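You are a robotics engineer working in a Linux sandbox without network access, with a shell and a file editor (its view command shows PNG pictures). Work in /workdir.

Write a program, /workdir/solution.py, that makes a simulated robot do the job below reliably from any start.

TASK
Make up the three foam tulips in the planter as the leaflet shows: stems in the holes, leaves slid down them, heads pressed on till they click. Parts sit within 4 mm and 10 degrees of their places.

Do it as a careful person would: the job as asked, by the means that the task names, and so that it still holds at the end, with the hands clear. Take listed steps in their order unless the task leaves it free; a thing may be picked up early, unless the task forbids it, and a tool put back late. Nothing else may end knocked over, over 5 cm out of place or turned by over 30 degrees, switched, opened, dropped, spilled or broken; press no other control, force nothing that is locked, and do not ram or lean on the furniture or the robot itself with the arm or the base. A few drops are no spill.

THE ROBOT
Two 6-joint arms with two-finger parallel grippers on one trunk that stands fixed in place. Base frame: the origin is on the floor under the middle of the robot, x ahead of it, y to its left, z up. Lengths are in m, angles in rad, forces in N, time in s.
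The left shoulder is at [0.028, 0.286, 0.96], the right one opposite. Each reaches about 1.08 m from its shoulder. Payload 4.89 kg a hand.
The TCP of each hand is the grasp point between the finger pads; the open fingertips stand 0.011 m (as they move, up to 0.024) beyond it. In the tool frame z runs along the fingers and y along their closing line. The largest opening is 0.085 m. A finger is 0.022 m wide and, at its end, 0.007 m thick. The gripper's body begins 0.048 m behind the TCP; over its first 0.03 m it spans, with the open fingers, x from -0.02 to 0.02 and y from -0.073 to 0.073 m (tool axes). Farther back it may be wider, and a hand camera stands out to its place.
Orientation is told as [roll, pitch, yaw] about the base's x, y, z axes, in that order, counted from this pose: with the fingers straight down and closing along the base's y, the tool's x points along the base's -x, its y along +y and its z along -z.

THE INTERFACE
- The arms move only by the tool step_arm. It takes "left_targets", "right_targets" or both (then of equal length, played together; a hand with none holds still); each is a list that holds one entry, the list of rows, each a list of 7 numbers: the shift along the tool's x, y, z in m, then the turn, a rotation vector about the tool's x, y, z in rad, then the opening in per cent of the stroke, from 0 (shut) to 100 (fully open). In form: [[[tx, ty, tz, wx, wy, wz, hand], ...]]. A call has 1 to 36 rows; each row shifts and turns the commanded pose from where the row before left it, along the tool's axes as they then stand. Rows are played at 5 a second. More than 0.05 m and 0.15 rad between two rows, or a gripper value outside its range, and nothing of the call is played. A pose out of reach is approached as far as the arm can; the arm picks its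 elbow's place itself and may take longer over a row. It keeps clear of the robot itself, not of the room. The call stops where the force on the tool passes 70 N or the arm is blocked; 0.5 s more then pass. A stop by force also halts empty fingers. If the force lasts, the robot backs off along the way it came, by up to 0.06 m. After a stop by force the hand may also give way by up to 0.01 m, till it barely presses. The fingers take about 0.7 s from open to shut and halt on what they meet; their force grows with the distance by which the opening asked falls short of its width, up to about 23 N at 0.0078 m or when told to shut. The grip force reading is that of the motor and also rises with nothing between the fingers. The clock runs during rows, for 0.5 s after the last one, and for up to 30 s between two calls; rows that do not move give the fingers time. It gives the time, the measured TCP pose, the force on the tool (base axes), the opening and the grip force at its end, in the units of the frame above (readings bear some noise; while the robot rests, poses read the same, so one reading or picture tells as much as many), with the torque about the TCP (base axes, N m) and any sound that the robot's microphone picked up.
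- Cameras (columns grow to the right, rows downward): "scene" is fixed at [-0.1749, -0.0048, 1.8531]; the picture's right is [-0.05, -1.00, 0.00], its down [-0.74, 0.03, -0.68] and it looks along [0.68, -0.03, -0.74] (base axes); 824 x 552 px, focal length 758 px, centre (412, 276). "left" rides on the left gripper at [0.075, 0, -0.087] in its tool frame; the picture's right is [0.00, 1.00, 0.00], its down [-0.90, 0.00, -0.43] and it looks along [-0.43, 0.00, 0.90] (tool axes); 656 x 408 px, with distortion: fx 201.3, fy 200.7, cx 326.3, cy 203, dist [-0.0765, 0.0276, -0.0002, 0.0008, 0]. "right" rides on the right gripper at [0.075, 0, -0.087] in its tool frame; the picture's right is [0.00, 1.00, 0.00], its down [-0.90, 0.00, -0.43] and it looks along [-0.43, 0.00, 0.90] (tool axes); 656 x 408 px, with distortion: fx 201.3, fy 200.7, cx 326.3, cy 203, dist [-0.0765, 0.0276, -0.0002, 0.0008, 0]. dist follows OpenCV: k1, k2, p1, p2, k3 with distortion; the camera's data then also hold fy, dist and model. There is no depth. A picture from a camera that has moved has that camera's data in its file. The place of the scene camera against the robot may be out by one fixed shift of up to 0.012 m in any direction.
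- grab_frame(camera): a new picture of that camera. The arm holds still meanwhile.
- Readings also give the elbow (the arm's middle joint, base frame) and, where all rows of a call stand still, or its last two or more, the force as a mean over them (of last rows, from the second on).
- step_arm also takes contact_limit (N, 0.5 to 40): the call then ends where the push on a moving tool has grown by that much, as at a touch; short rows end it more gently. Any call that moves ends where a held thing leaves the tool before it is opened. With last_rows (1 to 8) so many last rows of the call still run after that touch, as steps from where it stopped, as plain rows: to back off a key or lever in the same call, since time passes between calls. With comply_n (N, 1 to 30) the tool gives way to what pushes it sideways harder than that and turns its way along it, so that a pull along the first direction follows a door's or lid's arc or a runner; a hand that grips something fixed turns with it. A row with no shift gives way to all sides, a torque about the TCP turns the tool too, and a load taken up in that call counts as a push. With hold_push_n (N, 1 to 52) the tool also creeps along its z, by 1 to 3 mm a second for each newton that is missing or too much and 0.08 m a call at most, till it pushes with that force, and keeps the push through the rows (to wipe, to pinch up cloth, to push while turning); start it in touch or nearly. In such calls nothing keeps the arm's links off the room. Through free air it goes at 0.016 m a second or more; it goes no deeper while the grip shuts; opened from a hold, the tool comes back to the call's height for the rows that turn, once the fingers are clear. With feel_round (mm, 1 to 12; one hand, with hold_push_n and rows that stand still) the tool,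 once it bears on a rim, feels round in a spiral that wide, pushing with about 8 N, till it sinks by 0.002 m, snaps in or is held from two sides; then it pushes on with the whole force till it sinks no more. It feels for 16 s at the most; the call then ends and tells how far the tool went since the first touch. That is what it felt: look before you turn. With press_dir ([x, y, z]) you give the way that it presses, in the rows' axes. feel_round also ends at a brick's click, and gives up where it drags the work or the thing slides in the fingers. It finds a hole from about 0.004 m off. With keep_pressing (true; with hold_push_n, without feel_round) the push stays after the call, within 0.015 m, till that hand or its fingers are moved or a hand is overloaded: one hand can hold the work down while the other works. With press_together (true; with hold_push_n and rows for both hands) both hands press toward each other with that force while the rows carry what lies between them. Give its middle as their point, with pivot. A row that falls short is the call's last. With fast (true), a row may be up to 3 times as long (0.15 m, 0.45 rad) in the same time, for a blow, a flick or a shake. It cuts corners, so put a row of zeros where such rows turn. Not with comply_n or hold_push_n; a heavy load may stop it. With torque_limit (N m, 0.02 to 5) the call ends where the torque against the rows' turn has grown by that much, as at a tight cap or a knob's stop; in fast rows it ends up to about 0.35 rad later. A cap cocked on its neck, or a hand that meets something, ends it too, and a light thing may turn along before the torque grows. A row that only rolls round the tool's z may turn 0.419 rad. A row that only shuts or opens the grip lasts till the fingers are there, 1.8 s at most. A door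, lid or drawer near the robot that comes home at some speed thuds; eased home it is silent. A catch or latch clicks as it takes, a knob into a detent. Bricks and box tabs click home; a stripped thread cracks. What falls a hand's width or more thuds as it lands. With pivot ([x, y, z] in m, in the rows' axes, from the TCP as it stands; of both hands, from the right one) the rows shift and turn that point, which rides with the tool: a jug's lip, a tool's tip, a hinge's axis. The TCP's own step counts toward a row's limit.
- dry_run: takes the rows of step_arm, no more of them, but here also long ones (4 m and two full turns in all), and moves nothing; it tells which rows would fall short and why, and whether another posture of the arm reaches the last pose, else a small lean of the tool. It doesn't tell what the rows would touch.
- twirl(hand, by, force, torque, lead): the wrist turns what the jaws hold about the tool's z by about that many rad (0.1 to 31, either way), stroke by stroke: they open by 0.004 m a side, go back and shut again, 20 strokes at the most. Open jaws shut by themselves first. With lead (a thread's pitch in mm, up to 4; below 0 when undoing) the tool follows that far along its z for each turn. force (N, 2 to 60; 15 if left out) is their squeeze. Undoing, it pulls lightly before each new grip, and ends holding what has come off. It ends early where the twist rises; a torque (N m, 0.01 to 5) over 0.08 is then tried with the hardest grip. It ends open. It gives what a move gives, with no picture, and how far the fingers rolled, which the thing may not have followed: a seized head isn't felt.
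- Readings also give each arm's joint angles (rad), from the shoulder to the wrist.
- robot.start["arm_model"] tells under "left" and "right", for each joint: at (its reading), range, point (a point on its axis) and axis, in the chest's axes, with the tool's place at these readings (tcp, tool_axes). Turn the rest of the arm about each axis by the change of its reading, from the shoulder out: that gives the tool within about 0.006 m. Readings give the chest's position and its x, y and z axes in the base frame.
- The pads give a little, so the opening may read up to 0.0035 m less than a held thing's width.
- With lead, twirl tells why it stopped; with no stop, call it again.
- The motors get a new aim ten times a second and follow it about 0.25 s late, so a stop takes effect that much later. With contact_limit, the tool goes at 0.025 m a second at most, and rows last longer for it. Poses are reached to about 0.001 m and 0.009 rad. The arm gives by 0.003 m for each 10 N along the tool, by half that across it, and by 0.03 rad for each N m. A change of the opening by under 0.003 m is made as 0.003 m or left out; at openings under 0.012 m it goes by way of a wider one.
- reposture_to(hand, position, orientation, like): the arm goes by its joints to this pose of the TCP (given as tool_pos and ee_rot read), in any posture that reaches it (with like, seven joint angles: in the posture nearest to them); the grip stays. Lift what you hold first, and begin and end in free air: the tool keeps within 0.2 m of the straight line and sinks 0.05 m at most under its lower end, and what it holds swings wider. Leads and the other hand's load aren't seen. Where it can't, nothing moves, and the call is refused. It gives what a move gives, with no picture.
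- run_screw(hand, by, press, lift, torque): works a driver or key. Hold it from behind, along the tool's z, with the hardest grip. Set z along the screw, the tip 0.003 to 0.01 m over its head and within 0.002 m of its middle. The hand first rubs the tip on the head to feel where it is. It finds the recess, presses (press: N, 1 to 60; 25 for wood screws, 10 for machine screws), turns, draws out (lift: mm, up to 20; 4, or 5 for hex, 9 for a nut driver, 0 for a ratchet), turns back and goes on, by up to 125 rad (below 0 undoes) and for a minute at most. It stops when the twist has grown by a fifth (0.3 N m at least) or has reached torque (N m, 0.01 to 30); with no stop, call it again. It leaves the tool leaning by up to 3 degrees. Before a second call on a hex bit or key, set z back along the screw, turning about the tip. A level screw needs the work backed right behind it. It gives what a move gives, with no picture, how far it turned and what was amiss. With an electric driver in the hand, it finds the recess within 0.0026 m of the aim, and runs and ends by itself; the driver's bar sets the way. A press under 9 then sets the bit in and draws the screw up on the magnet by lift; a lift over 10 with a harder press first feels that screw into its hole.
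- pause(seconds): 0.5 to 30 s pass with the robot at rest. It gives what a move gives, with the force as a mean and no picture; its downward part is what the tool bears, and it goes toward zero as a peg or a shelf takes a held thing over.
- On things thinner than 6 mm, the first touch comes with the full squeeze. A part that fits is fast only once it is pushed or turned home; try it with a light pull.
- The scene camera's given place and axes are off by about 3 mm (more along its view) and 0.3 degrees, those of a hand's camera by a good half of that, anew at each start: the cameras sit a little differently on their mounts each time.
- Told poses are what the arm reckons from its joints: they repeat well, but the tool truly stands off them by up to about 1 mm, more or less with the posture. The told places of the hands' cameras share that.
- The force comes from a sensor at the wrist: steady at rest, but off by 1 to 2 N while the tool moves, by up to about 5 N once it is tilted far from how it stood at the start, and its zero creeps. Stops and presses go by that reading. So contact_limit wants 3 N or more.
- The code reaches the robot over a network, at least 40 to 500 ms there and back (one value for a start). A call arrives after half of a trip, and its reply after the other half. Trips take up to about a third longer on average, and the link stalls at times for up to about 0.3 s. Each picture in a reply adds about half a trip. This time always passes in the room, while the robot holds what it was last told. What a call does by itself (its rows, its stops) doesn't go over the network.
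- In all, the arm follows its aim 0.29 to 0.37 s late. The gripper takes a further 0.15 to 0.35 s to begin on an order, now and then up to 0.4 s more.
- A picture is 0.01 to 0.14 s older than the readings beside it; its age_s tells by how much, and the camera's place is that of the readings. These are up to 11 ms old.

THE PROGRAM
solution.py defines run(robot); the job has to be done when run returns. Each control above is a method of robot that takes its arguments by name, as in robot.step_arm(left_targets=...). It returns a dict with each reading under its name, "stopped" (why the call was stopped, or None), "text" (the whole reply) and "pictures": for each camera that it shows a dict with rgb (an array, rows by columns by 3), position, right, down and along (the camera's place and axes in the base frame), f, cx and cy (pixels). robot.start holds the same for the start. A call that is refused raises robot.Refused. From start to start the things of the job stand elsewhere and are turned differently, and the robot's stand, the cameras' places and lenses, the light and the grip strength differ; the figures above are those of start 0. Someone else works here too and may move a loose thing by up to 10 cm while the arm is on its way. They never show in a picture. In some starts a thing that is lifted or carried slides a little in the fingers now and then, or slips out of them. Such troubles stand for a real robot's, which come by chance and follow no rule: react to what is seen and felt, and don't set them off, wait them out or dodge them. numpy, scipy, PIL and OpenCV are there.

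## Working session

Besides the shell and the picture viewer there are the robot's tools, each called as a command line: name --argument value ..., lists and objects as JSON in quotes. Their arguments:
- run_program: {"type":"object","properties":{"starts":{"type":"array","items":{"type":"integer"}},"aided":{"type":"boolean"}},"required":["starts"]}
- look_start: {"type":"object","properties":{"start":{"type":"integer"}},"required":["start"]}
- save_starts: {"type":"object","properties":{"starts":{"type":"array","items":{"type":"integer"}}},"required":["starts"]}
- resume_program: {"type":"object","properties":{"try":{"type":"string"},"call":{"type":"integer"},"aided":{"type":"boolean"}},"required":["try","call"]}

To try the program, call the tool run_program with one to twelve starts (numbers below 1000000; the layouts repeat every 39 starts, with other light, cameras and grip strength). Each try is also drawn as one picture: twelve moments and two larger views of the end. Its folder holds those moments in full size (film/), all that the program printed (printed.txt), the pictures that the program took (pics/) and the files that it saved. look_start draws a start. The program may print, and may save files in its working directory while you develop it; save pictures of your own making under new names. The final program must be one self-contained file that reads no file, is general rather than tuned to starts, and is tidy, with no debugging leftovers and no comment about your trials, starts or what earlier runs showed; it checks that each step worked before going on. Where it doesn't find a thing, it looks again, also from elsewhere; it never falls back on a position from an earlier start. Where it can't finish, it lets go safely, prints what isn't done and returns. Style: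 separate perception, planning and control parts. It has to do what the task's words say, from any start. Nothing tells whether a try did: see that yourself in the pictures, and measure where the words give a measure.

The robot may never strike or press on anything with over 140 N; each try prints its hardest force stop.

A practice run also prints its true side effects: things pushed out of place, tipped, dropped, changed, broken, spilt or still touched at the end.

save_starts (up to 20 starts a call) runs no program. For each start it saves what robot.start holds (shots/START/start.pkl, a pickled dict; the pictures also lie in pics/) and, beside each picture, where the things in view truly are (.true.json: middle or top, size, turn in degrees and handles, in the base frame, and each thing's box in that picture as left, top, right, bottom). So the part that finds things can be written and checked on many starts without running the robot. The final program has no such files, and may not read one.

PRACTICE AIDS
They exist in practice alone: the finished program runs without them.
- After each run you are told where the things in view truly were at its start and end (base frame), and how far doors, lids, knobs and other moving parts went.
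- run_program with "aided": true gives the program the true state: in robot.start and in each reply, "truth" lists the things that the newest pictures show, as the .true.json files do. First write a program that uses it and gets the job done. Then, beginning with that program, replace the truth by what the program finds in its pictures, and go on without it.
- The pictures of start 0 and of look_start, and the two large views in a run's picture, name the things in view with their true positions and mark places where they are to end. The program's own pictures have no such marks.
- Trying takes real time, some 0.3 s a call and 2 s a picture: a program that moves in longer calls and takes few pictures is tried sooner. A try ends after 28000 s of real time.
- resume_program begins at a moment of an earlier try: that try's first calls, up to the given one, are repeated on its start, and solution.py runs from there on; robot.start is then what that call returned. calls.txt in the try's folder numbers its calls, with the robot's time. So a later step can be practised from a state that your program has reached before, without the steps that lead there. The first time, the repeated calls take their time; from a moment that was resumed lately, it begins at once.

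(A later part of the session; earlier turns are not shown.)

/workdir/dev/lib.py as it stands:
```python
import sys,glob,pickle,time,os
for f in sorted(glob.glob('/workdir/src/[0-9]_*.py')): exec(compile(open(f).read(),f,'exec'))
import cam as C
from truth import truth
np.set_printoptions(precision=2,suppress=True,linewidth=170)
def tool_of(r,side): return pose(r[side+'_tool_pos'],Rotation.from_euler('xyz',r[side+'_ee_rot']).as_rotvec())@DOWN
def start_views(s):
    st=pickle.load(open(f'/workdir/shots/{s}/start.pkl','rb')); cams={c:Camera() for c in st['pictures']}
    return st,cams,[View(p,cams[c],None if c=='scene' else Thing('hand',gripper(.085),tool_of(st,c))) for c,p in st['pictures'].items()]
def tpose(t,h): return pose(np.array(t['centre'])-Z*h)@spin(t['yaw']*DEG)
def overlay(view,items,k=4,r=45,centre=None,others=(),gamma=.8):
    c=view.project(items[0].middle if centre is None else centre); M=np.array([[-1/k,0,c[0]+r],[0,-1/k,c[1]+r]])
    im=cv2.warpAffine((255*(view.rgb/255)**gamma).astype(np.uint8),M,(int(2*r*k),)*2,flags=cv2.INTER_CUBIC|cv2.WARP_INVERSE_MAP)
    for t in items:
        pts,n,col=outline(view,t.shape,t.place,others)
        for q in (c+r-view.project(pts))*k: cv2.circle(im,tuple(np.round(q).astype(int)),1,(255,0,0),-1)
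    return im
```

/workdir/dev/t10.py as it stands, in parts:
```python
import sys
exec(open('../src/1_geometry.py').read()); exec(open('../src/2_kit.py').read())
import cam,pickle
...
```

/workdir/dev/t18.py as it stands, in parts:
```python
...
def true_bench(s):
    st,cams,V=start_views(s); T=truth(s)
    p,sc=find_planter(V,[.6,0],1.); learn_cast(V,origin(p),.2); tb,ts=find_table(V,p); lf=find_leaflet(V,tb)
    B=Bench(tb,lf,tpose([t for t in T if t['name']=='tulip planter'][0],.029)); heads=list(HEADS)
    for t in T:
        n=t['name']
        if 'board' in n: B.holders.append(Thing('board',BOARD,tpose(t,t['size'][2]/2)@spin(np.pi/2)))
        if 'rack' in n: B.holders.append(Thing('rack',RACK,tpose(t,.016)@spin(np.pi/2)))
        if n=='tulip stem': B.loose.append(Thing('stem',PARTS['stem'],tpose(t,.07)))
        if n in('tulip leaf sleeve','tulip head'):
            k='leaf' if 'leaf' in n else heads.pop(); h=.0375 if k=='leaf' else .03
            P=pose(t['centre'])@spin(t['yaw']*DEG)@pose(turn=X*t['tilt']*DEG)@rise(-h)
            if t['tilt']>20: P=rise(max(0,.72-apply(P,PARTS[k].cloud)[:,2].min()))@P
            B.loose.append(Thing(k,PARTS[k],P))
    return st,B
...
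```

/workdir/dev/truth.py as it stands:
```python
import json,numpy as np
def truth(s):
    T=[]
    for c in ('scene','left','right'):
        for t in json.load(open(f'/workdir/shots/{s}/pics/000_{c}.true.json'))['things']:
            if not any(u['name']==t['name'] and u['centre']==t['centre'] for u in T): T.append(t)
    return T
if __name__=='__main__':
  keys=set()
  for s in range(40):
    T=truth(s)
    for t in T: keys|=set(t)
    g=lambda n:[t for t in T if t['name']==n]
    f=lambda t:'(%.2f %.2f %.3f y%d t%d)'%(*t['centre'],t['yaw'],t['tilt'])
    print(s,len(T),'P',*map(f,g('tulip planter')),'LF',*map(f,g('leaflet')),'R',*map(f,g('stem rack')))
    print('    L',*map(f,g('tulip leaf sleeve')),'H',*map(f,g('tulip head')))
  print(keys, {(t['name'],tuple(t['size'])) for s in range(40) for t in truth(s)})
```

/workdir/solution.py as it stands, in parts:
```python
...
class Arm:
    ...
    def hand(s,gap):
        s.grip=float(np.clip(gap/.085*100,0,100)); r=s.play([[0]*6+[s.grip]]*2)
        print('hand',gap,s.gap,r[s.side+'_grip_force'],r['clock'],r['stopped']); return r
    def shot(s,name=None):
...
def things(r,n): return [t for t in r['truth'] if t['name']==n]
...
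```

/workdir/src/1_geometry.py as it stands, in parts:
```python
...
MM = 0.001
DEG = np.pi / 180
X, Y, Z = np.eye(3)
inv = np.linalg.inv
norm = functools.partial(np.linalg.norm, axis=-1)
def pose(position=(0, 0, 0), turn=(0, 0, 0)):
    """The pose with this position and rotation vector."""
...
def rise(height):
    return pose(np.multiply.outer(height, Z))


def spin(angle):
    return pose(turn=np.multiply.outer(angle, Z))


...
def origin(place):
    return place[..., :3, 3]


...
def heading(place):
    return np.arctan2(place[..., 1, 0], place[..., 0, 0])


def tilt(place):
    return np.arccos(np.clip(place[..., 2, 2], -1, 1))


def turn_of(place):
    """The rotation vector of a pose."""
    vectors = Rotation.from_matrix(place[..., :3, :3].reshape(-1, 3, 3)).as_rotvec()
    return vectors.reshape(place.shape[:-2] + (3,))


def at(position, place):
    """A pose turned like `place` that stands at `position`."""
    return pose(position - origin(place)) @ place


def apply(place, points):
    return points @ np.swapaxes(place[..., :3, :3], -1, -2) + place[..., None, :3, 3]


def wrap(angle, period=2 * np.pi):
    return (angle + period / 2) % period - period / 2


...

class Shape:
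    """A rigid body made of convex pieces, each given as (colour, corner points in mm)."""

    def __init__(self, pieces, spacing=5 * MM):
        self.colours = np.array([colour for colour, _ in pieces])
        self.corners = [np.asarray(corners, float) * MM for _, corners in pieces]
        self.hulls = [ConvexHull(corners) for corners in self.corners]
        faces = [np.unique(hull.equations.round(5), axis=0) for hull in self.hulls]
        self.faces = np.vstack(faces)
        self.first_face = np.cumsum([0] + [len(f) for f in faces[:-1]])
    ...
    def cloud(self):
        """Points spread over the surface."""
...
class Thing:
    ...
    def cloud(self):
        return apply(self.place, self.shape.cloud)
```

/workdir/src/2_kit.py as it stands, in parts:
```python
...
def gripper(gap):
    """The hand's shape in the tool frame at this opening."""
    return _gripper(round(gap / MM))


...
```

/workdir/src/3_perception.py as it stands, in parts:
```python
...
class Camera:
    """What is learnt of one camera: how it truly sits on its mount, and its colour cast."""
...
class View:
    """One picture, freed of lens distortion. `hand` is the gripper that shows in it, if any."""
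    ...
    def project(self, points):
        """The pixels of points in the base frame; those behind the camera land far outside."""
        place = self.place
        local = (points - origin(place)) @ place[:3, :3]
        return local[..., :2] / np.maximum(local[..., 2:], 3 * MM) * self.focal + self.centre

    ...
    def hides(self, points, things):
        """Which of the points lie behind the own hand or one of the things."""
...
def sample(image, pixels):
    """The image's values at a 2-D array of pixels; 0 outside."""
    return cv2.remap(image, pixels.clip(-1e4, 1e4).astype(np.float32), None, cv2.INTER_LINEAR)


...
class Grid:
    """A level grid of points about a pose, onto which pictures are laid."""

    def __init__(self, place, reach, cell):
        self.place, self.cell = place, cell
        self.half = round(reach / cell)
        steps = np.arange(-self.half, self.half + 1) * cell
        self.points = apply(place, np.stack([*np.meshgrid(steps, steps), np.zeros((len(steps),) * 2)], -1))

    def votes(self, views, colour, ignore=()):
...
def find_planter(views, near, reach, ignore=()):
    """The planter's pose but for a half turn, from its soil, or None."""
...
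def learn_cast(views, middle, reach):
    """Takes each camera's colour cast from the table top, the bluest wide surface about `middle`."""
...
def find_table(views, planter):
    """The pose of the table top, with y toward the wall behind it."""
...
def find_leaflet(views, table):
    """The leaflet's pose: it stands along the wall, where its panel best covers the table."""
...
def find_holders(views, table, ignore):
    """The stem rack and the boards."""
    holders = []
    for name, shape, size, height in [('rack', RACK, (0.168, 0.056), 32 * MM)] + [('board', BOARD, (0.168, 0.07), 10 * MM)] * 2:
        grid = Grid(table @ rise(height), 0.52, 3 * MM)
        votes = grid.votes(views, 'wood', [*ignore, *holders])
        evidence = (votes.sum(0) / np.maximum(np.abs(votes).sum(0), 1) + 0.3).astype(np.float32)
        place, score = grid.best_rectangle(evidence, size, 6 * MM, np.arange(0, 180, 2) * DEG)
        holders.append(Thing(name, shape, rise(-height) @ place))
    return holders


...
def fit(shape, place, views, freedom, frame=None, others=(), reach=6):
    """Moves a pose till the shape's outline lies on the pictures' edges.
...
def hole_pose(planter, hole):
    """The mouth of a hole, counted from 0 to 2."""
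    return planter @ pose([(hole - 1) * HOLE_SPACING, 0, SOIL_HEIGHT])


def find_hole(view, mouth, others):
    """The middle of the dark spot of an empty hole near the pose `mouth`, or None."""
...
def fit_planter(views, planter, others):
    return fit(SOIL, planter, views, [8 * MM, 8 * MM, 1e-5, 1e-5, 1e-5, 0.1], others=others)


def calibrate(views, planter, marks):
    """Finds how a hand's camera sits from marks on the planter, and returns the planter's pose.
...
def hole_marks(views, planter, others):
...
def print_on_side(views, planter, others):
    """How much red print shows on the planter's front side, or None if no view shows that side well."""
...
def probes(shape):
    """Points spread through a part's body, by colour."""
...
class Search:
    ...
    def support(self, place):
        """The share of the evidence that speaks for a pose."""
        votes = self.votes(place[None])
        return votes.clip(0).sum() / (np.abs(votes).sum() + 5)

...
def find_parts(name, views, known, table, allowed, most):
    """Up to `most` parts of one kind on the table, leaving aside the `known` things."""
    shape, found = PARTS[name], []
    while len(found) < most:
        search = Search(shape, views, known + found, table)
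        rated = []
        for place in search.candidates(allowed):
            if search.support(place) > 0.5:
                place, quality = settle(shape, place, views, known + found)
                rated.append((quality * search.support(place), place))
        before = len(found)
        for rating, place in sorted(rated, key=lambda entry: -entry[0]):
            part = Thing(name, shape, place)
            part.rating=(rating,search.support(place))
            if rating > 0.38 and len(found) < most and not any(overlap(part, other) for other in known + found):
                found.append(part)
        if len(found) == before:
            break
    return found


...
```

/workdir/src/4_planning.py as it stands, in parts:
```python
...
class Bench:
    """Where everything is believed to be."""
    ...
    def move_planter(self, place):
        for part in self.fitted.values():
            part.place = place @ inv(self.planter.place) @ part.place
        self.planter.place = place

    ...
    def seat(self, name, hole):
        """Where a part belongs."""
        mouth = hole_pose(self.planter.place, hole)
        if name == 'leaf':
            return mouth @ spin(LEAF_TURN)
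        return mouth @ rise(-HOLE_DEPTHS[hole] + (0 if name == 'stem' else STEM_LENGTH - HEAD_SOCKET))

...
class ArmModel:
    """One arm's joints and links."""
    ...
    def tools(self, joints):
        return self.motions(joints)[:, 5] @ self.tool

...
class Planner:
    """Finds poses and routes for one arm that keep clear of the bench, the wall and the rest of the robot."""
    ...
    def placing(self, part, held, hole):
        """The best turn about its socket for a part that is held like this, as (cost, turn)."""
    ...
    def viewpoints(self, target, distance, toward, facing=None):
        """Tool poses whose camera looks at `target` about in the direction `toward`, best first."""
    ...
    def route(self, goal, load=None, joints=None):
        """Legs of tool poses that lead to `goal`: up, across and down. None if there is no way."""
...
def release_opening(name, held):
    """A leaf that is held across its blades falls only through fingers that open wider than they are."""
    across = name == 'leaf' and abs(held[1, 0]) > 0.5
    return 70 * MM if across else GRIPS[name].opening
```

View /workdir/start0/pics/000_scene.png

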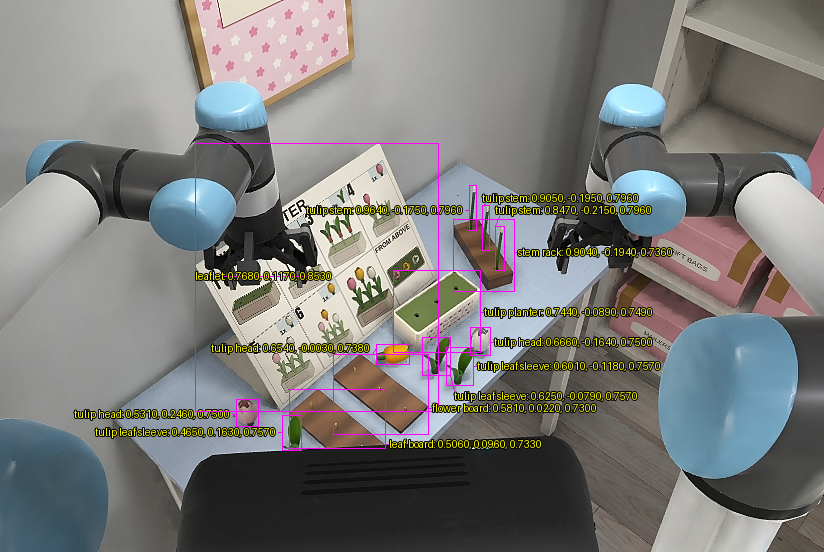

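```bash
cd /workdir; python - <<'E'
import re
p='src/1_geometry.py'; s=open(p).read()
s=s.replace('''class Shape:
    """A rigid''','''def paced(path, step, turn, eased=False):
    """Poses along a path, its first left out, at most `step` and `turn` apart. Eased, they crowd at both ends."""
    moves = inv(path[:-1]) @ path[1:]
    times = np.append(0, np.cumsum(np.maximum(norm(origin(moves)) / step, norm(turn_of(moves)) / turn) + 1e-9))
    marks = np.linspace(0, 1, int(times[-1] * (1.5 if eased else 1)) + 2)[1:]
    marks = times[-1] * (marks ** 2 * (3 - 2 * marks) if eased else marks)
    index = np.searchsorted(times, marks).clip(1, len(moves)) - 1
    share = ((marks - times[index]) / np.diff(times)[index])[:, None]
    return path[index] @ pose(share * origin(moves[index]), share * turn_of(moves[index]))


class Shape:
    """A rigid''')
open(p,'w').write(s)
p='src/3_perception.py'; s=open(p).read()
s=s.replace("            part.rating=(rating,search.support(place))\n","            log('  cand', name, rating, search.support(place), part) #DEBUG\n")
s=s.rstrip('\n')+'''


def presence(view, thing, others):
    """The share of a thing that shows in its own colour where it is believed to be; None if it is hardly in view."""
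    colour, points = max(probes(thing.shape).items(), key=lambda entry: len(entry[1]))
    if thing.shape is PLANTER:
        colour, points = 'soil', SOIL.cloud[::12] * (0.9, 0.8, 1)
    points = apply(thing.place, points)
    pixels = view.project(points)[None]
    seen = (sample(view.clear, pixels)[0] > 0.99) & (norm(points - origin(view.place)) < 0.45)
    seen[seen] = ~view.hides(points[seen], others)
    if seen.mean() < 0.3:
        return None
    return (sample(cv2.dilate(view.colour(colour), np.ones((5, 5))), pixels)[0][seen] > 0.5).mean()


def fit_held(view, part, others):
    """The pose of a part in the fingers, which leave it little play but in the plane of their pads."""
    sideways = 3 * DEG if part.name in HEADS else 1 * DEG
    freedom = [2 * MM, 0.5 * MM, 3 * MM, sideways, 4 * DEG, 3 * DEG]
    return fit(part.shape, part.place, [view], freedom, view.hand.place @ rise(8 * MM), others, reach=9)


def fit_planted(views, part, mouth, others):
    """The pose of a part in the planter: a stem leans a little in its hole, and a leaf turns and slides on it."""
    freedom = {'stem': [0.5 * MM, 0.5 * MM, 0.4 * MM, 2 * DEG, 2 * DEG, 1e-5],
               'leaf': [0.7 * MM, 0.7 * MM, 3 * MM, 2 * DEG, 2 * DEG, 10 * DEG]}
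    return fit(part.shape, part.place, views, freedom.get(part.name, [0.5 * MM, 0.5 * MM, 2 * MM, 2 * DEG, 2 * DEG, 1e-5]),
               mouth @ rise(0 if part.name == 'leaf' else -18 * MM), others, reach=8)


'''
open(p,'w').write(s)
E
cat > src/5_control.py <<'E'
# =============================================================================
# Control
# =============================================================================

class Setback(Exception):
    """Something did not go as planned."""


class Arm:
    """One arm with its gripper and its camera."""

    def __init__(self, robot, side):
        self.robot, self.side = robot, side
        self.model, self.camera = ArmModel(robot.start, side), Camera()
        self.opening = STROKE
        self.calibrated = False
        self.sounds = ''
        self.read(robot.start)

    def read(self, reply):
        turn = Rotation.from_euler('xyz', reply[f'{self.side}_ee_rot']).as_rotvec()
        self.tool = pose(reply[f'{self.side}_tool_pos'], turn) @ DOWN
        self.joints = np.array(reply[f'{self.side}_joint angles'])[self.model.used]
        self.gap = reply[f'{self.side}_finger_gap']
        self.force = np.array(reply[f'{self.side}_wrist_force'])
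        self.sounds += str(reply.get('heard') or '')

    def play(self, poses, **options):
        """Leads the tool through poses, one a row. Returns why it stopped early, or None."""
        for first in range(0, len(poses), 36):
            part = poses[first:first + 36]
            steps = inv(np.concatenate([[self.tool], part[:-1]])) @ part
            rows = np.column_stack([origin(steps), turn_of(steps), np.full(len(steps), 100 * self.opening / STROKE)])
            try:
                reply = self.robot.step_arm(**{f'{self.side}_targets': [rows.tolist()]}, **options)
            except self.robot.Refused as refusal:
                raise Setback(f'a move was refused: {refusal}') from refusal
            self.read(reply)
            log_move(self, part[-1], reply, len(part), options) #DEBUG
            if reply['stopped']:
                return reply['stopped']
        return None

    def follow(self, legs, step=45 * MM):
        """Moves through free air along legs of poses, slowing at the corners."""
        rows, here = [], self.tool
        for leg in legs:
            rows.append(paced(np.concatenate([[here], leg]), step, 0.135, eased=True))
            here = leg[-1]
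        stopped = self.play(np.concatenate([*rows, [here]]))
        if stopped or norm(origin(self.tool) - origin(here)) > 10 * MM:
            raise Setback(f'the {self.side} arm did not get through: {stopped}')

    def move(self, goal):
        self.follow([goal[None]], 25 * MM)

    def line_up(self, goal, tip):
        """Moves to a pose till the point `tip` of the tool frame is just where it should be."""
        for _ in range(4):
            self.move(goal)
            if norm((apply(self.tool, tip[None]) - apply(goal, tip[None]))[0, :2]) < 0.5 * MM:
                break

    def feel(self, goal, limit, step=2 * MM):
        """Moves slowly toward a pose till the push has grown by `limit`. Returns whether it was stopped."""
        return bool(self.play(paced(np.array([self.tool, goal]), step, 0.03), contact_limit=limit))

    def grip(self, opening):
        if opening != self.opening:
            self.opening = opening
            self.play(np.array([self.tool] * 2))

    def view(self, picture):
        return View(picture, self.camera, Thing('hand', gripper(self.gap), self.tool))

    def look(self):
        return self.view(self.robot.grab_frame(camera=self.side)['pictures'][self.side])


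E
cat > src/6_job.py <<'E'
# =============================================================================
# The job
# =============================================================================

STANDOFF = 70 * MM    # how far before a grasp the hand stops for a last look
TOUCH = 3.5           # N


class Job:
    def __init__(self, robot):
        self.robot = robot
        self.arms = [Arm(robot, side) for side in ('left', 'right')]
        self.scene = Camera()
        self.bench = self.arm = self.planner = None
        self.load = None    # the part in the working hand, with its pose in the tool frame

    # --- Getting about ---------------------------------------------------------------------------

    def use(self, arm):
        """Makes `arm` the working one and parks the other."""
        other, = (each for each in self.arms if each is not arm)
        self.arm, self.planner = other, Planner(other, arm, self.bench)
        self.park()
        self.arm, self.planner = arm, Planner(arm, other, self.bench)

    def park(self):
        joints = self.arm.model.parked
        self.travel(self.arm.model.tools(joints[None])[0], joints)

    def travel(self, goal, joints=None):
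        legs = self.planner.route(goal, self.load, joints)
        if legs is None:
            raise Setback('there is no free way')
        self.arm.follow(legs)

    def look_from(self, goals):
        """A picture from the first of these tool poses that can be reached, in a list that may be empty."""
        for goal in goals:
            legs = self.planner.route(goal, self.load)
            if legs:
                self.arm.follow(legs)
                return [self.arm.look()]
        return []

    def look_round(self, target, distance, directions):
        return [view for toward in directions
                for view in self.look_from(self.planner.viewpoints(target, distance, toward))]

    def in_hand(self):
        return Thing(self.load.name, self.load.shape, self.arm.tool @ self.load.place)

    # --- Finding things --------------------------------------------------------------------------

    def find_bench(self):
        pictures = self.robot.start['pictures']
        views = [View(pictures['scene'], self.scene)] + [arm.view(pictures[arm.side]) for arm in self.arms]
        planter, score = find_planter(views, (0.6, 0), 1.0)
        learn_cast(views, origin(planter), 0.2)
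        table, _ = find_table(views, planter)
        self.bench = Bench(table, find_leaflet(views, table), planter)
        log('bench', score, self.bench.planter, self.bench.leaflet) #DEBUG
        return views

    def scan(self):
        """Pictures all along the table."""
        table, views = self.bench.table.place, []
        for along in (0.33, 0.155, -0.02, -0.195, -0.37):
            target = apply(table, np.array([[along, -0.05, 0]]))[0]
            views += self.look_from(self.planner.viewpoints(target, 0.39, table[:3, :3] @ (0, 0.35, -1),
                                                            heading(table) + np.pi / 2))
        return views

    def measure_planter(self, views):
        """Finds the planter's exact pose and which way it faces, and with it how the camera sits."""
        bench = self.bench
        others = [bench.leaflet]
        planter, quality = fit_planter(views, bench.planter.place, others)
        if planter[:3, 1] @ bench.table.place[:3, 1] < 0:
            planter = planter @ spin(np.pi)
        bench.move_planter(planter)
        sides = [(0.45, 0, -1), (0, 0.8, -1), (0, 0.2, -1), (-0.45, 0, -1)]
        close = self.look_round(origin(hole_pose(planter, 1)), 0.21, np.array(sides) @ planter[:3, :3].T)
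        views = views + close
        learn_cast(views, origin(planter), 0.2)
        marks = hole_marks(views, planter, others)
        planter, residual = calibrate(views, planter, marks)
        printed = print_on_side(views, planter, others)
        log('planter', quality, len(close), len(marks), residual, printed, origin(self.arm.camera.seat) / MM, turn_of(self.arm.camera.seat) / DEG) #DEBUG
        if printed is not None and printed < 0.02:
            planter = planter @ spin(np.pi)
        bench.move_planter(planter)
        self.arm.calibrated = True
        log('planter', bench.planter) #DEBUG
        return close

    def take_stock(self, views):
        bench = self.bench
        bench.holders, bench.loose = [], []
        bench.holders = find_holders(views, bench.table.place, bench.things())
        for name in ('yellow', 'pink', 'white', 'leaf', 'stem'):
            bench.loose += find_parts(name, views, bench.things(), bench.table, bench.on_table, self.wanted(name))
        bench.surveyed = True
        log('stock', *bench.holders, *bench.loose) #DEBUG

    def wanted(self, name):
        return sum(step[0] == name and step not in self.bench.fitted for step in STEPS)

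    def survey(self):
        self.arm.grip(STROKE)
        views = self.scan()
        if not self.arm.calibrated:
            self.bench.leaflet.place = find_leaflet(views, self.bench.table.place)
            views += self.measure_planter(views)
        self.take_stock(views)

    # --- Picking and fitting ---------------------------------------------------------------------

    def choose(self, name, hole):
        bench = self.bench
        holes = [hole] if name in HEADS else [each for each in (0, 2, 1) if (name, each) not in bench.fitted]
        plans = [self.planner.plan(part, holes) for part in bench.loose if part.name == name]
        plans = [plan for plan in plans if plan]
        if not plans:
            raise Setback(f'no {name} can be reached')
        return min(plans, key=lambda plan: plan.cost)

    def pick(self, plan):
        arm, bench, part, grip = self.arm, self.bench, plan.part, GRIPS[plan.part.name]
        log('PICK', part, plan.hole, plan.cost, tilt(inv(plan.grasp) @ part.place @ DOWN) / DEG) #DEBUG
        arm.grip(grip.opening)
        self.travel(plan.grasp @ rise(-STANDOFF))
        view = arm.look()
        log_presence(view, bench) #DEBUG
        lying = tilt(part.place) > 25 * DEG
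        freedom = [4 * MM, 4 * MM, 0.5 * MM, 1 * DEG, 1 * DEG, 8 * DEG if lying or part.name == 'leaf' else 1e-5]
        place, quality = fit(part.shape, part.place, [view], freedom, pose(part.middle), bench.things([part]), reach=8)
        share = presence(view, Thing(part.name, part.shape, place), bench.things([part]))
        grasp, part.place = place @ inv(part.place) @ plan.grasp, place
        log('  refit', quality, share, part) #DEBUG
        if quality < 0.35 or (share is not None and share < 0.6):
            raise Setback(f'the {part.name} is no longer where it was')
        arm.move(grasp @ rise(-STANDOFF))
        arm.feel(grasp, 5, 5 * MM)
        arm.line_up(grasp, 0 * Z)
        arm.grip(grip.squeeze)
        held = inv(arm.tool) @ part.place
        held[1, 3] -= apply(held, grip.heights[0] * Z[None])[0, 1]
        bench.loose.remove(part)
        self.load = Thing(part.name, part.shape, held)
        arm.move(rise(60 * MM) @ arm.tool)
        self.track(arm.look())

    def track(self, view):
        """Measures how the load sits in the fingers."""
        part = self.in_hand()
        part.place, quality = fit_held(view, part, [])
        share = presence(view, part, [])
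        change = inv(self.arm.tool) @ part.place @ inv(self.load.place) #DEBUG
        log('  held', quality, share, self.arm.gap / MM, part, 'd', origin(change) / MM, turn_of(change) / DEG) #DEBUG
        log_held(self, view, part) #DEBUG
        if self.arm.gap < 2 * MM or (share is not None and share < 0.5):
            self.load = None
            raise Setback(f'the {part.name} is not in the hand')
        self.load.place = inv(self.arm.tool) @ part.place

    def find_socket(self, views, hole):
        """Measures where the load is to enter."""
        bench, name = self.bench, self.load.name
        others = [self.in_hand(), *bench.fitted.values()]
        planter, quality = fit_planter(views[-1:], bench.planter.place, others)
        log('  planter', quality, origin(inv(bench.planter.place) @ planter) / MM, heading(inv(bench.planter.place) @ planter) / DEG) #DEBUG
        socket, _ = bench.socket(name, hole)
        if name == 'stem':
            spot = find_hole(views[-1], socket, others)
            log('  hole', None if spot is None else (spot - origin(socket)) / MM) #DEBUG
            return socket if spot is None else at(spot + 2 * MM * Z, socket)
        stem = bench.fitted['stem', hole]
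        stem.place, quality = fit_planted(views, stem, hole_pose(bench.planter.place, hole),
                                          [other for other in others if other is not stem])
        log('  stem', quality, stem, origin(inv(bench.seat('stem', hole) @ rise(0.14)) @ stem.place @ rise(0.14)) / MM) #DEBUG
        return at(origin(bench.socket(name, hole)[0]), spin(heading(socket)))

    def place(self, hole):
        arm, bench, load = self.arm, self.bench, self.load
        cost, turn = self.planner.placing(load, load.place, hole)
        if not np.isfinite(cost):
            raise Setback(f'the {load.name} cannot be fitted as it is held')
        socket, depth = bench.socket(load.name, hole)
        socket = at(origin(socket), spin(heading(socket)))

        def over(height, aside=0 * Z):
            return pose(aside) @ socket @ rise(height) @ spin(turn) @ inv(load.place)

        self.travel(over(HOVER + 35 * MM))
        views = [arm.look()]
        self.track(views[-1])
        socket = self.find_socket(views, hole)
        for step in (0, 0, 2.5, -2.5, 5, -5):
            arm.move(over(HOVER))
            views = [views[0], arm.look()]
            self.track(views[-1])
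            socket = self.find_socket(views, hole)
            sight = (origin(socket) - origin(views[-1].place)) * (1, 1, 0)
            aside = step * MM * sight / norm(sight)
            arm.line_up(over(6 * MM, aside), origin(load.place))
            stopped = arm.feel(over(-11 * MM, aside), TOUCH)
            reached = (origin(socket) - origin(self.in_hand().place))[2]
            log('  ENTER', step, stopped, reached / MM, arm.force) #DEBUG
            if reached > 7 * MM:
                break
        else:
            raise Setback(f'the {load.name} did not go in')
        if load.name != 'stem':
            socket = at(origin(bench.seat('stem', hole) @ rise(STEM_LENGTH)), socket)
        if load.name == 'stem':
            arm.feel(over(-depth + 6 * MM), 6, 4 * MM)
            arm.feel(over(-depth - 5 * MM), TOUCH)
        elif load.name == 'leaf':
            arm.feel(over(-depth), TOUCH, 3 * MM)
        else:
            arm.move(over(-reached))
            arm.sounds = ''
            arm.feel(over(-depth - 14 * MM), 23, 1 * MM)
        log('  HOME', (origin(socket) - origin(self.in_hand().place)) / MM, arm.force, arm.sounds) #DEBUG
        arm.grip(release_opening(load.name, load.place))
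        part = Thing(load.name, load.shape, bench.seat(load.name, hole))
        self.load = None
        bench.fitted[part.name, hole] = part
        arm.move(arm.tool @ rise(-60 * MM))
        view = arm.look()
        others = bench.things([part])
        place, quality = fit_planted([view], part, hole_pose(bench.planter.place, hole), others)
        off = inv(part.place) @ place
        part.place = place
        log('  DONE', quality, presence(view, part, others), part, 'off', origin(off) / MM, turn_of(off) / DEG) #DEBUG

    # --- The whole -------------------------------------------------------------------------------

    def run(self):
        self.find_bench()
        target = origin(self.bench.planter.place)
        self.use(min(self.arms, key=lambda arm: norm(arm.model.points[0] - target - 0.1 * self.bench.table.place[:3, 0])))
        self.survey()
        for name, hole in STEPS:
            for attempt in range(3):
                try:
                    plan = self.choose(name, hole)
                    self.pick(plan)
                    self.place(plan.hole)
                    break
                except Setback as setback:
                    print(setback)
                    if self.load:
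                        raise
                    self.survey()
            else:
                raise Setback('gave up')
        self.arm.move(rise(80 * MM) @ self.arm.tool)
        log_end(self) #DEBUG


def run(robot):
    Job(robot).run()
E
cat > dev/shim.py <<'E'


# ---- development only -------------------------------------------------------
import pickle, time, traceback
REC = dict(pics=[], truth=[]); LOG = []; STATE = dict(truth=[], calls=0, clock=0, last={})
TRUE = {'stem': ('tulip stem', .07), 'leaf': ('tulip leaf sleeve', .0375), 'planter': ('tulip planter', .029), 'rack': ('stem rack', .016),
        'leaflet': ('leaflet', None), 'board': ('board', .013), **{h: ('tulip head', .03) for h in HEADS}}


def fmt(x):
    if isinstance(x, Thing):
        name, h = TRUE[x.name]; m = x.middle if h is None else origin(x.place @ rise(h))
        T = [t for t in STATE['truth'] if name in t['name']]
        if not T: return '<%s %s t%d y%d>' % (x.name, fmt(m * 1e3), tilt(x.place) / DEG, heading(x.place) / DEG)
        t = min(T, key=lambda t: norm(np.subtract(t['centre'], m)))
        y = ' y%.1f' % wrap(heading(x.place) / DEG - t['yaw'], 360 if x.name == 'planter' else 180) if x.name in ('leaf', 'planter', 'leaflet') and t['tilt'] < 20 else ''
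        return '<%s e%s t%.1f/%.1f%s>' % (x.name, fmt((m - t['centre']) * 1e3), tilt(x.place) / DEG, t['tilt'], y)
    if isinstance(x, np.ndarray): return '[' + ' '.join('%.1f' % v for v in x.ravel()) + ']'
    if isinstance(x, (float, np.floating)): return '%.2f' % x
    return str(x)


def log(*a): LOG.append('%3d p%-2d %s' % (STATE['calls'], len(REC['pics']) - 1, ' '.join(map(fmt, a))))


def log_move(arm, goal, reply, n, options):
    log('    mv', n, options.get('contact_limit', ''), 'e', (origin(arm.tool) - origin(goal)) / MM, norm(turn_of(inv(goal) @ arm.tool)) / DEG, 'F', arm.force,
        'gap', arm.gap / MM, reply[arm.side + '_grip_force'], 't', reply['clock'], reply['stopped'] or '', reply.get('heard') or '')


def log_presence(view, bench):
    log('  pres', *['%s:%s' % (t.name[:2], fmt(p)) for t in bench.things([bench.leaflet]) for p in [presence(view, t, bench.things([t]))] if p is not None])


def log_held(job, view, part): REC['pics'][-1].update(prior=job.load.place.copy(), held=part.place.copy(), name=part.name)


def log_end(job):
    b = job.bench
    if STATE['truth']:
        job.robot.grab_frame(camera=job.arm.side)
    for (n, h), p in b.fitted.items(): log('END', n, h, Thing(n, p.shape, b.seat(n, h)))


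class Tap:
    def __init__(s, robot):
        s.r = robot; s.start = robot.start; s.Refused = robot.Refused; s.job = None; s.note(robot.start)
        REC['start'] = {k: v for k, v in robot.start.items() if k != 'pictures'}

    def note(s, r):
        for c, p in (r.get('pictures') or {}).items():
            p = dict(p); p['png'] = cv2.imencode('.png', p.pop('rgb'))[1]; p.update(side=c, truth=r.get('truth'), call=STATE['calls'])
            j = s.job
            if j:
                for a in j.arms:
                    if a.side == c: p.update(tool=a.tool, gap=a.gap, seat=a.camera.seat, cast=a.camera.cast)
                if j.bench: p['things'] = [(t.name, t.place.copy()) for t in [j.bench.table] + j.bench.things()]; p['fitted'] = list(j.bench.fitted)
                if j.load: p['load'] = (j.load.name, j.load.place.copy())
            REC['pics'].append(p)
        if r.get('truth') and r.get('pictures'):
            new = r['truth']; old = [t for t in STATE['truth'] if not any(u['name'] == t['name'] and norm(np.subtract(u['centre'], t['centre'])) < .012 for u in new)]
            STATE['truth'] = new + (old if not (s.job and s.job.bench and s.job.bench.surveyed) else [])

    def __getattr__(s, name):
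        def call(**kw):
            STATE['calls'] += 1; r = getattr(s.r, name)(**kw); s.note(r); return r
        return call


def run(robot):
    tap = Tap(robot); t0 = time.time()
    try:
        tap.job = Job(tap); tap.job.run()
    except BaseException as e:
        log('EXC', traceback.format_exc()); print('EXC', repr(e)[:200])
    finally:
        log('real', time.time() - t0, 'cpu', time.process_time())
        open('log.txt', 'w').write('\n'.join(LOG) + '\n'); pickle.dump(REC, open('rec.pkl', 'wb'))
E
cat > dev/build.sh <<'E'
#!/bin/bash
cd /workdir
if [ "$1" = final ]; then cat src/[0-9]_*.py | grep -v '#DEBUG' > solution.py; else cat src/[0-9]_*.py dev/shim.py > solution.py; fi
python -c "import ast;ast.parse(open('solution.py').read())" && wc -l solution.py
E
chmod +x dev/build.sh; dev/build.sh; sed -i 's/^import cam as C/import cam as C\nlog=lambda *a:None/' dev/lib.py
cd dev; python - <<'E'
from t18 import *
for s in range(39):
    st,cams,V=start_views(s); p,sc=find_planter(V,[.6,0],1.); learn_cast(V,origin(p),.2); tb,ts=find_table(V,p)
    T=truth(s); f=lambda n:[np.round(apply(inv(tb),np.array([t['centre']]))[0][:2],2).tolist() for t in T if t['name']==n]
    tp=[t for t in T if t['name']=='tulip planter'][0]
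    M={k:ArmModel(st,k).points[0] for k in('left','right')}
    print(s,'tb',origin(tb)[:2],round(heading(tb)/DEG),'P',f('tulip planter'),round(wrap(tp['yaw']-heading(tb)/DEG,360)),'R',f('stem rack'),'d',[round(float(norm((M[k]-origin(p)-.1*tb[:3,0])[:2])),2) for k in M])
E
```

```text
1538 solution.py
0 tb [ 0.73 -0.  ] -45 P [[0.07, -0.05]] -5 R [[0.26, -0.01]] d [0.95, 0.8]
1 tb [ 0.77 -0.11] -45 P [[-0.02, -0.09]] -98 R [[0.27, -0.09]] d [0.95, 0.73]
2 tb [ 0.74 -0.08] -45 P [[0.05, -0.09]] -122 R [[0.28, -0.1]] d [0.98, 0.74]
3 tb [ 0.74 -0.01] -45 P [[0.07, -0.05]] 1 R [[0.24, -0.08]] d [0.96, 0.81]
4 tb [ 0.81 -0.07] -45 P [[0.06, -0.05]] -2 R [[0.24, -0.08]] d [1.05, 0.86]
5 tb [ 0.73 -0.  ] -45 P [[0.05, -0.04]] 1 R [] d [0.93, 0.8]
6 tb [ 0.76 -0.04] -45 P [[0.06, -0.1]] -101 R [[0.2, -0.09]] d [0.98, 0.76]
7 tb [0.73 0.  ] -45 P [[0.04, -0.05]] -6 R [[0.26, -0.1]] d [0.92, 0.79]
8 tb [ 0.72 -0.07] -45 P [[0.02, -0.09]] -34 R [[0.29, -0.09]] d [0.93, 0.71]
9 tb [ 0.77 -0.11] -45 P [[0.06, -0.07]] 16 R [[0.22, -0.09]] d [1.03, 0.79]
10 tb [ 0.79 -0.07] -45 P [[0.12, -0.1]] -149 R [[0.29, -0.1]] d [1.09, 0.82]
11 tb [ 0.69 -0.11] -45 P [[0.11, -0.05]] 169 R [[0.31, -0.05]] d [1.03, 0.76]
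12 tb [ 0.73 -0.07] -45 P [[0.11, -0.08]] 145 R [[0.3, -0.1]] d [1.02, 0.77]
13 tb [ 0.8  -0.08] -45 P [[0.02, -0.04]] 2 R [] d [1.0, 0.83]
14 tb [ 0.69 -0.03] -45 P [[0.07, -0.04]] 0 R [[0.29, -0.09]] d [0.93, 0.76]
15 tb [ 0.74 -0.  ] -45 P [[0.02, -0.13]] 15 R [[0.29, -0.1]] d [0.9, 0.71]
16 tb [ 0.76 -0.12] -46 P [[0.13, -0.08]] 161 R [] d [1.11, 0.81]
17 tb [ 0.73 -0.08] -45 P [[0.12, -0.09]] -178 R [] d [1.04, 0.77]
18 tb [ 0.73 -0.07] -46 P [[0.12, -0.09]] 58 R [] d [1.04, 0.77]
19 tb [ 0.56 -0.52] -90 P [[0.11, -0.05]] 6 R [[0.3, -0.1]] d [1.24, 0.55]
20 tb [ 0.73 -0.07] -45 P [[0.06, -0.1]] -130 R [[0.29, -0.09]] d [0.98, 0.73]
21 tb [0.57 0.57] 0 P [[0.05, -0.08]] 2 R [] d [0.66, 1.12]
22 tb [ 0.73 -0.08] -45 P [[0.01, -0.05]] 13 R [] d [0.95, 0.76]
23 tb [ 0.62 -0.52] -90 P [[0.17, -0.1]] -87 R [[0.29, -0.05]] d [1.3, 0.6]
24 tb [ 0.8  -0.07] -46 P [[0.08, -0.06]] 7 R [[0.26, -0.09]] d [1.05, 0.84]
25 tb [ 0.73 -0.08] -46 P [[0.16, -0.08]] 93 R [[0.31, -0.09]] d [1.08, 0.79]
26 tb [ 0.73 -0.01] -45 P [[0.07, -0.03]] 172 R [] d [0.96, 0.82]
27 tb [ 0.73 -0.08] -45 P [[0.17, -0.08]] -99 R [[0.31, -0.07]] d [1.1, 0.82]
28 tb [ 0.69 -0.03] -45 P [[0.03, -0.11]] -158 R [[0.3, -0.08]] d [0.9, 0.68]
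29 tb [ 0.8  -0.08] -45 P [[0.03, -0.1]] 90 R [[0.21, -0.1]] d [1.0, 0.77]
30 tb [ 0.8  -0.07] -45 P [[0.17, -0.1]] -100 R [] d [1.15, 0.87]
31 tb [ 0.76 -0.03] -45 P [[0.18, -0.1]] -92 R [] d [1.1, 0.83]
32 tb [ 0.73 -0.07] -45 P [[0.15, -0.1]] -117 R [[0.32, -0.09]] d [1.07, 0.78]
33 tb [ 0.73 -0.08] -45 P [[0.03, -0.05]] 0 R [] d [0.96, 0.76]
34 tb [ 0.7  -0.11] -46 P [[0.06, -0.04]] -179 R [[0.24, -0.09]] d [0.99, 0.74]
35 tb [ 0.77 -0.04] -45 P [[0.03, -0.05]] -8 R [[0.29, -0.07]] d [0.96, 0.81]
36 tb [ 0.74 -0.08] -45 P [[0.03, -0.07]] 178 R [[0.29, -0.1]] d [0.96, 0.75]
37 tb [ 0.8  -0.07] -45 P [[0.13, -0.08]] -97 R [] d [1.1, 0.85]
38 tb [ 0.73 -0.08] -46 P [[0.14, -0.11]] 140 R [[0.3, -0.1]] d [1.07, 0.77]
```

```bash
cd /workdir; wc -l src/* dev/shim.py; dev/build.sh
```

```text
  184 src/1_geometry.py
   82 src/2_kit.py
  553 src/3_perception.py
  299 src/4_planning.py
   79 src/5_control.py
  263 src/6_job.py
   78 dev/shim.py
 1538 total
1538 solution.py
```

run_program --starts '[0]' --aided true

```text
start 0: the program ran to its end; ended at 438 s after 225 calls; force stops 0; side effects: none; picture: runs/010_start0/film.png
truly, at the start (base frame, m): tulip planter middle [0.744, -0.089, 0.749], turned -50.0 degrees; tulip stem middle [0.847, -0.215, 0.796], turned -71.0 degrees; tulip stem middle [0.905, -0.195, 0.796], turned -71.0 degrees; tulip stem middle [0.964, -0.175, 0.796], turned -71.0 degrees; tulip leaf sleeve middle [0.465, 0.163, 0.757], turned -10.0 degrees; tulip leaf sleeve middle [0.625, -0.079, 0.757], turned 128.0 degrees; tulip leaf sleeve middle [0.601, -0.118, 0.757], turned -50.0 degrees; tulip head middle [0.531, 0.246, 0.75], turned -90.0 degrees; tulip head middle [0.654, -0.003, 0.738], turned -173.0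 degrees; tulip head middle [0.666, -0.164, 0.75], turned -104.0 degrees; leaf board middle [0.506, 0.096, 0.733], turned -45.0 degrees; leaflet middle [0.768, 0.117, 0.853], turned -44.0 degrees; flower board middle [0.581, 0.022, 0.73], turned -45.0 degrees; stem rack middle [0.904, -0.194, 0.736], turned -71.0 degrees
truly, at the end (base frame, m): tulip planter middle [0.744, -0.089, 0.749], turned -50.0 degrees; tulip stem middle [0.712, -0.051, 0.798], turned -61.0 degrees; tulip stem middle [0.776, -0.128, 0.798], turned -59.0 degrees; tulip stem middle [0.745, -0.089, 0.818], turned -51.0 degrees; tulip leaf sleeve middle [0.744, -0.089, 0.813], turned 6.0 degrees; tulip leaf sleeve middle [0.712, -0.05, 0.813], turned -167.0 degrees; tulip leaf sleeve middle [0.776, -0.127, 0.813], turned 12.0 degrees; tulip head middle [0.711, -0.051, 0.885], turned -111.0 degrees; tulip head middle [0.654, -0.003, 0.738], turned -173.0 degrees; tulip head middle [0.777, -0.129, 0.885], turned -97.0 degrees; leaf board middle [0.506, 0.096, 0.733], turned -45.0 degrees; flower board middle [0.581, 0.022, 0.73], turned -45.0 degrees; leaflet middle [0.768, 0.117, 0.853], turned -44.0 degrees
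the stem is no longer where it was
no yellow can be reached
no yellow can be reached
no yellow can be reached
EXC Setback('gave up')
```

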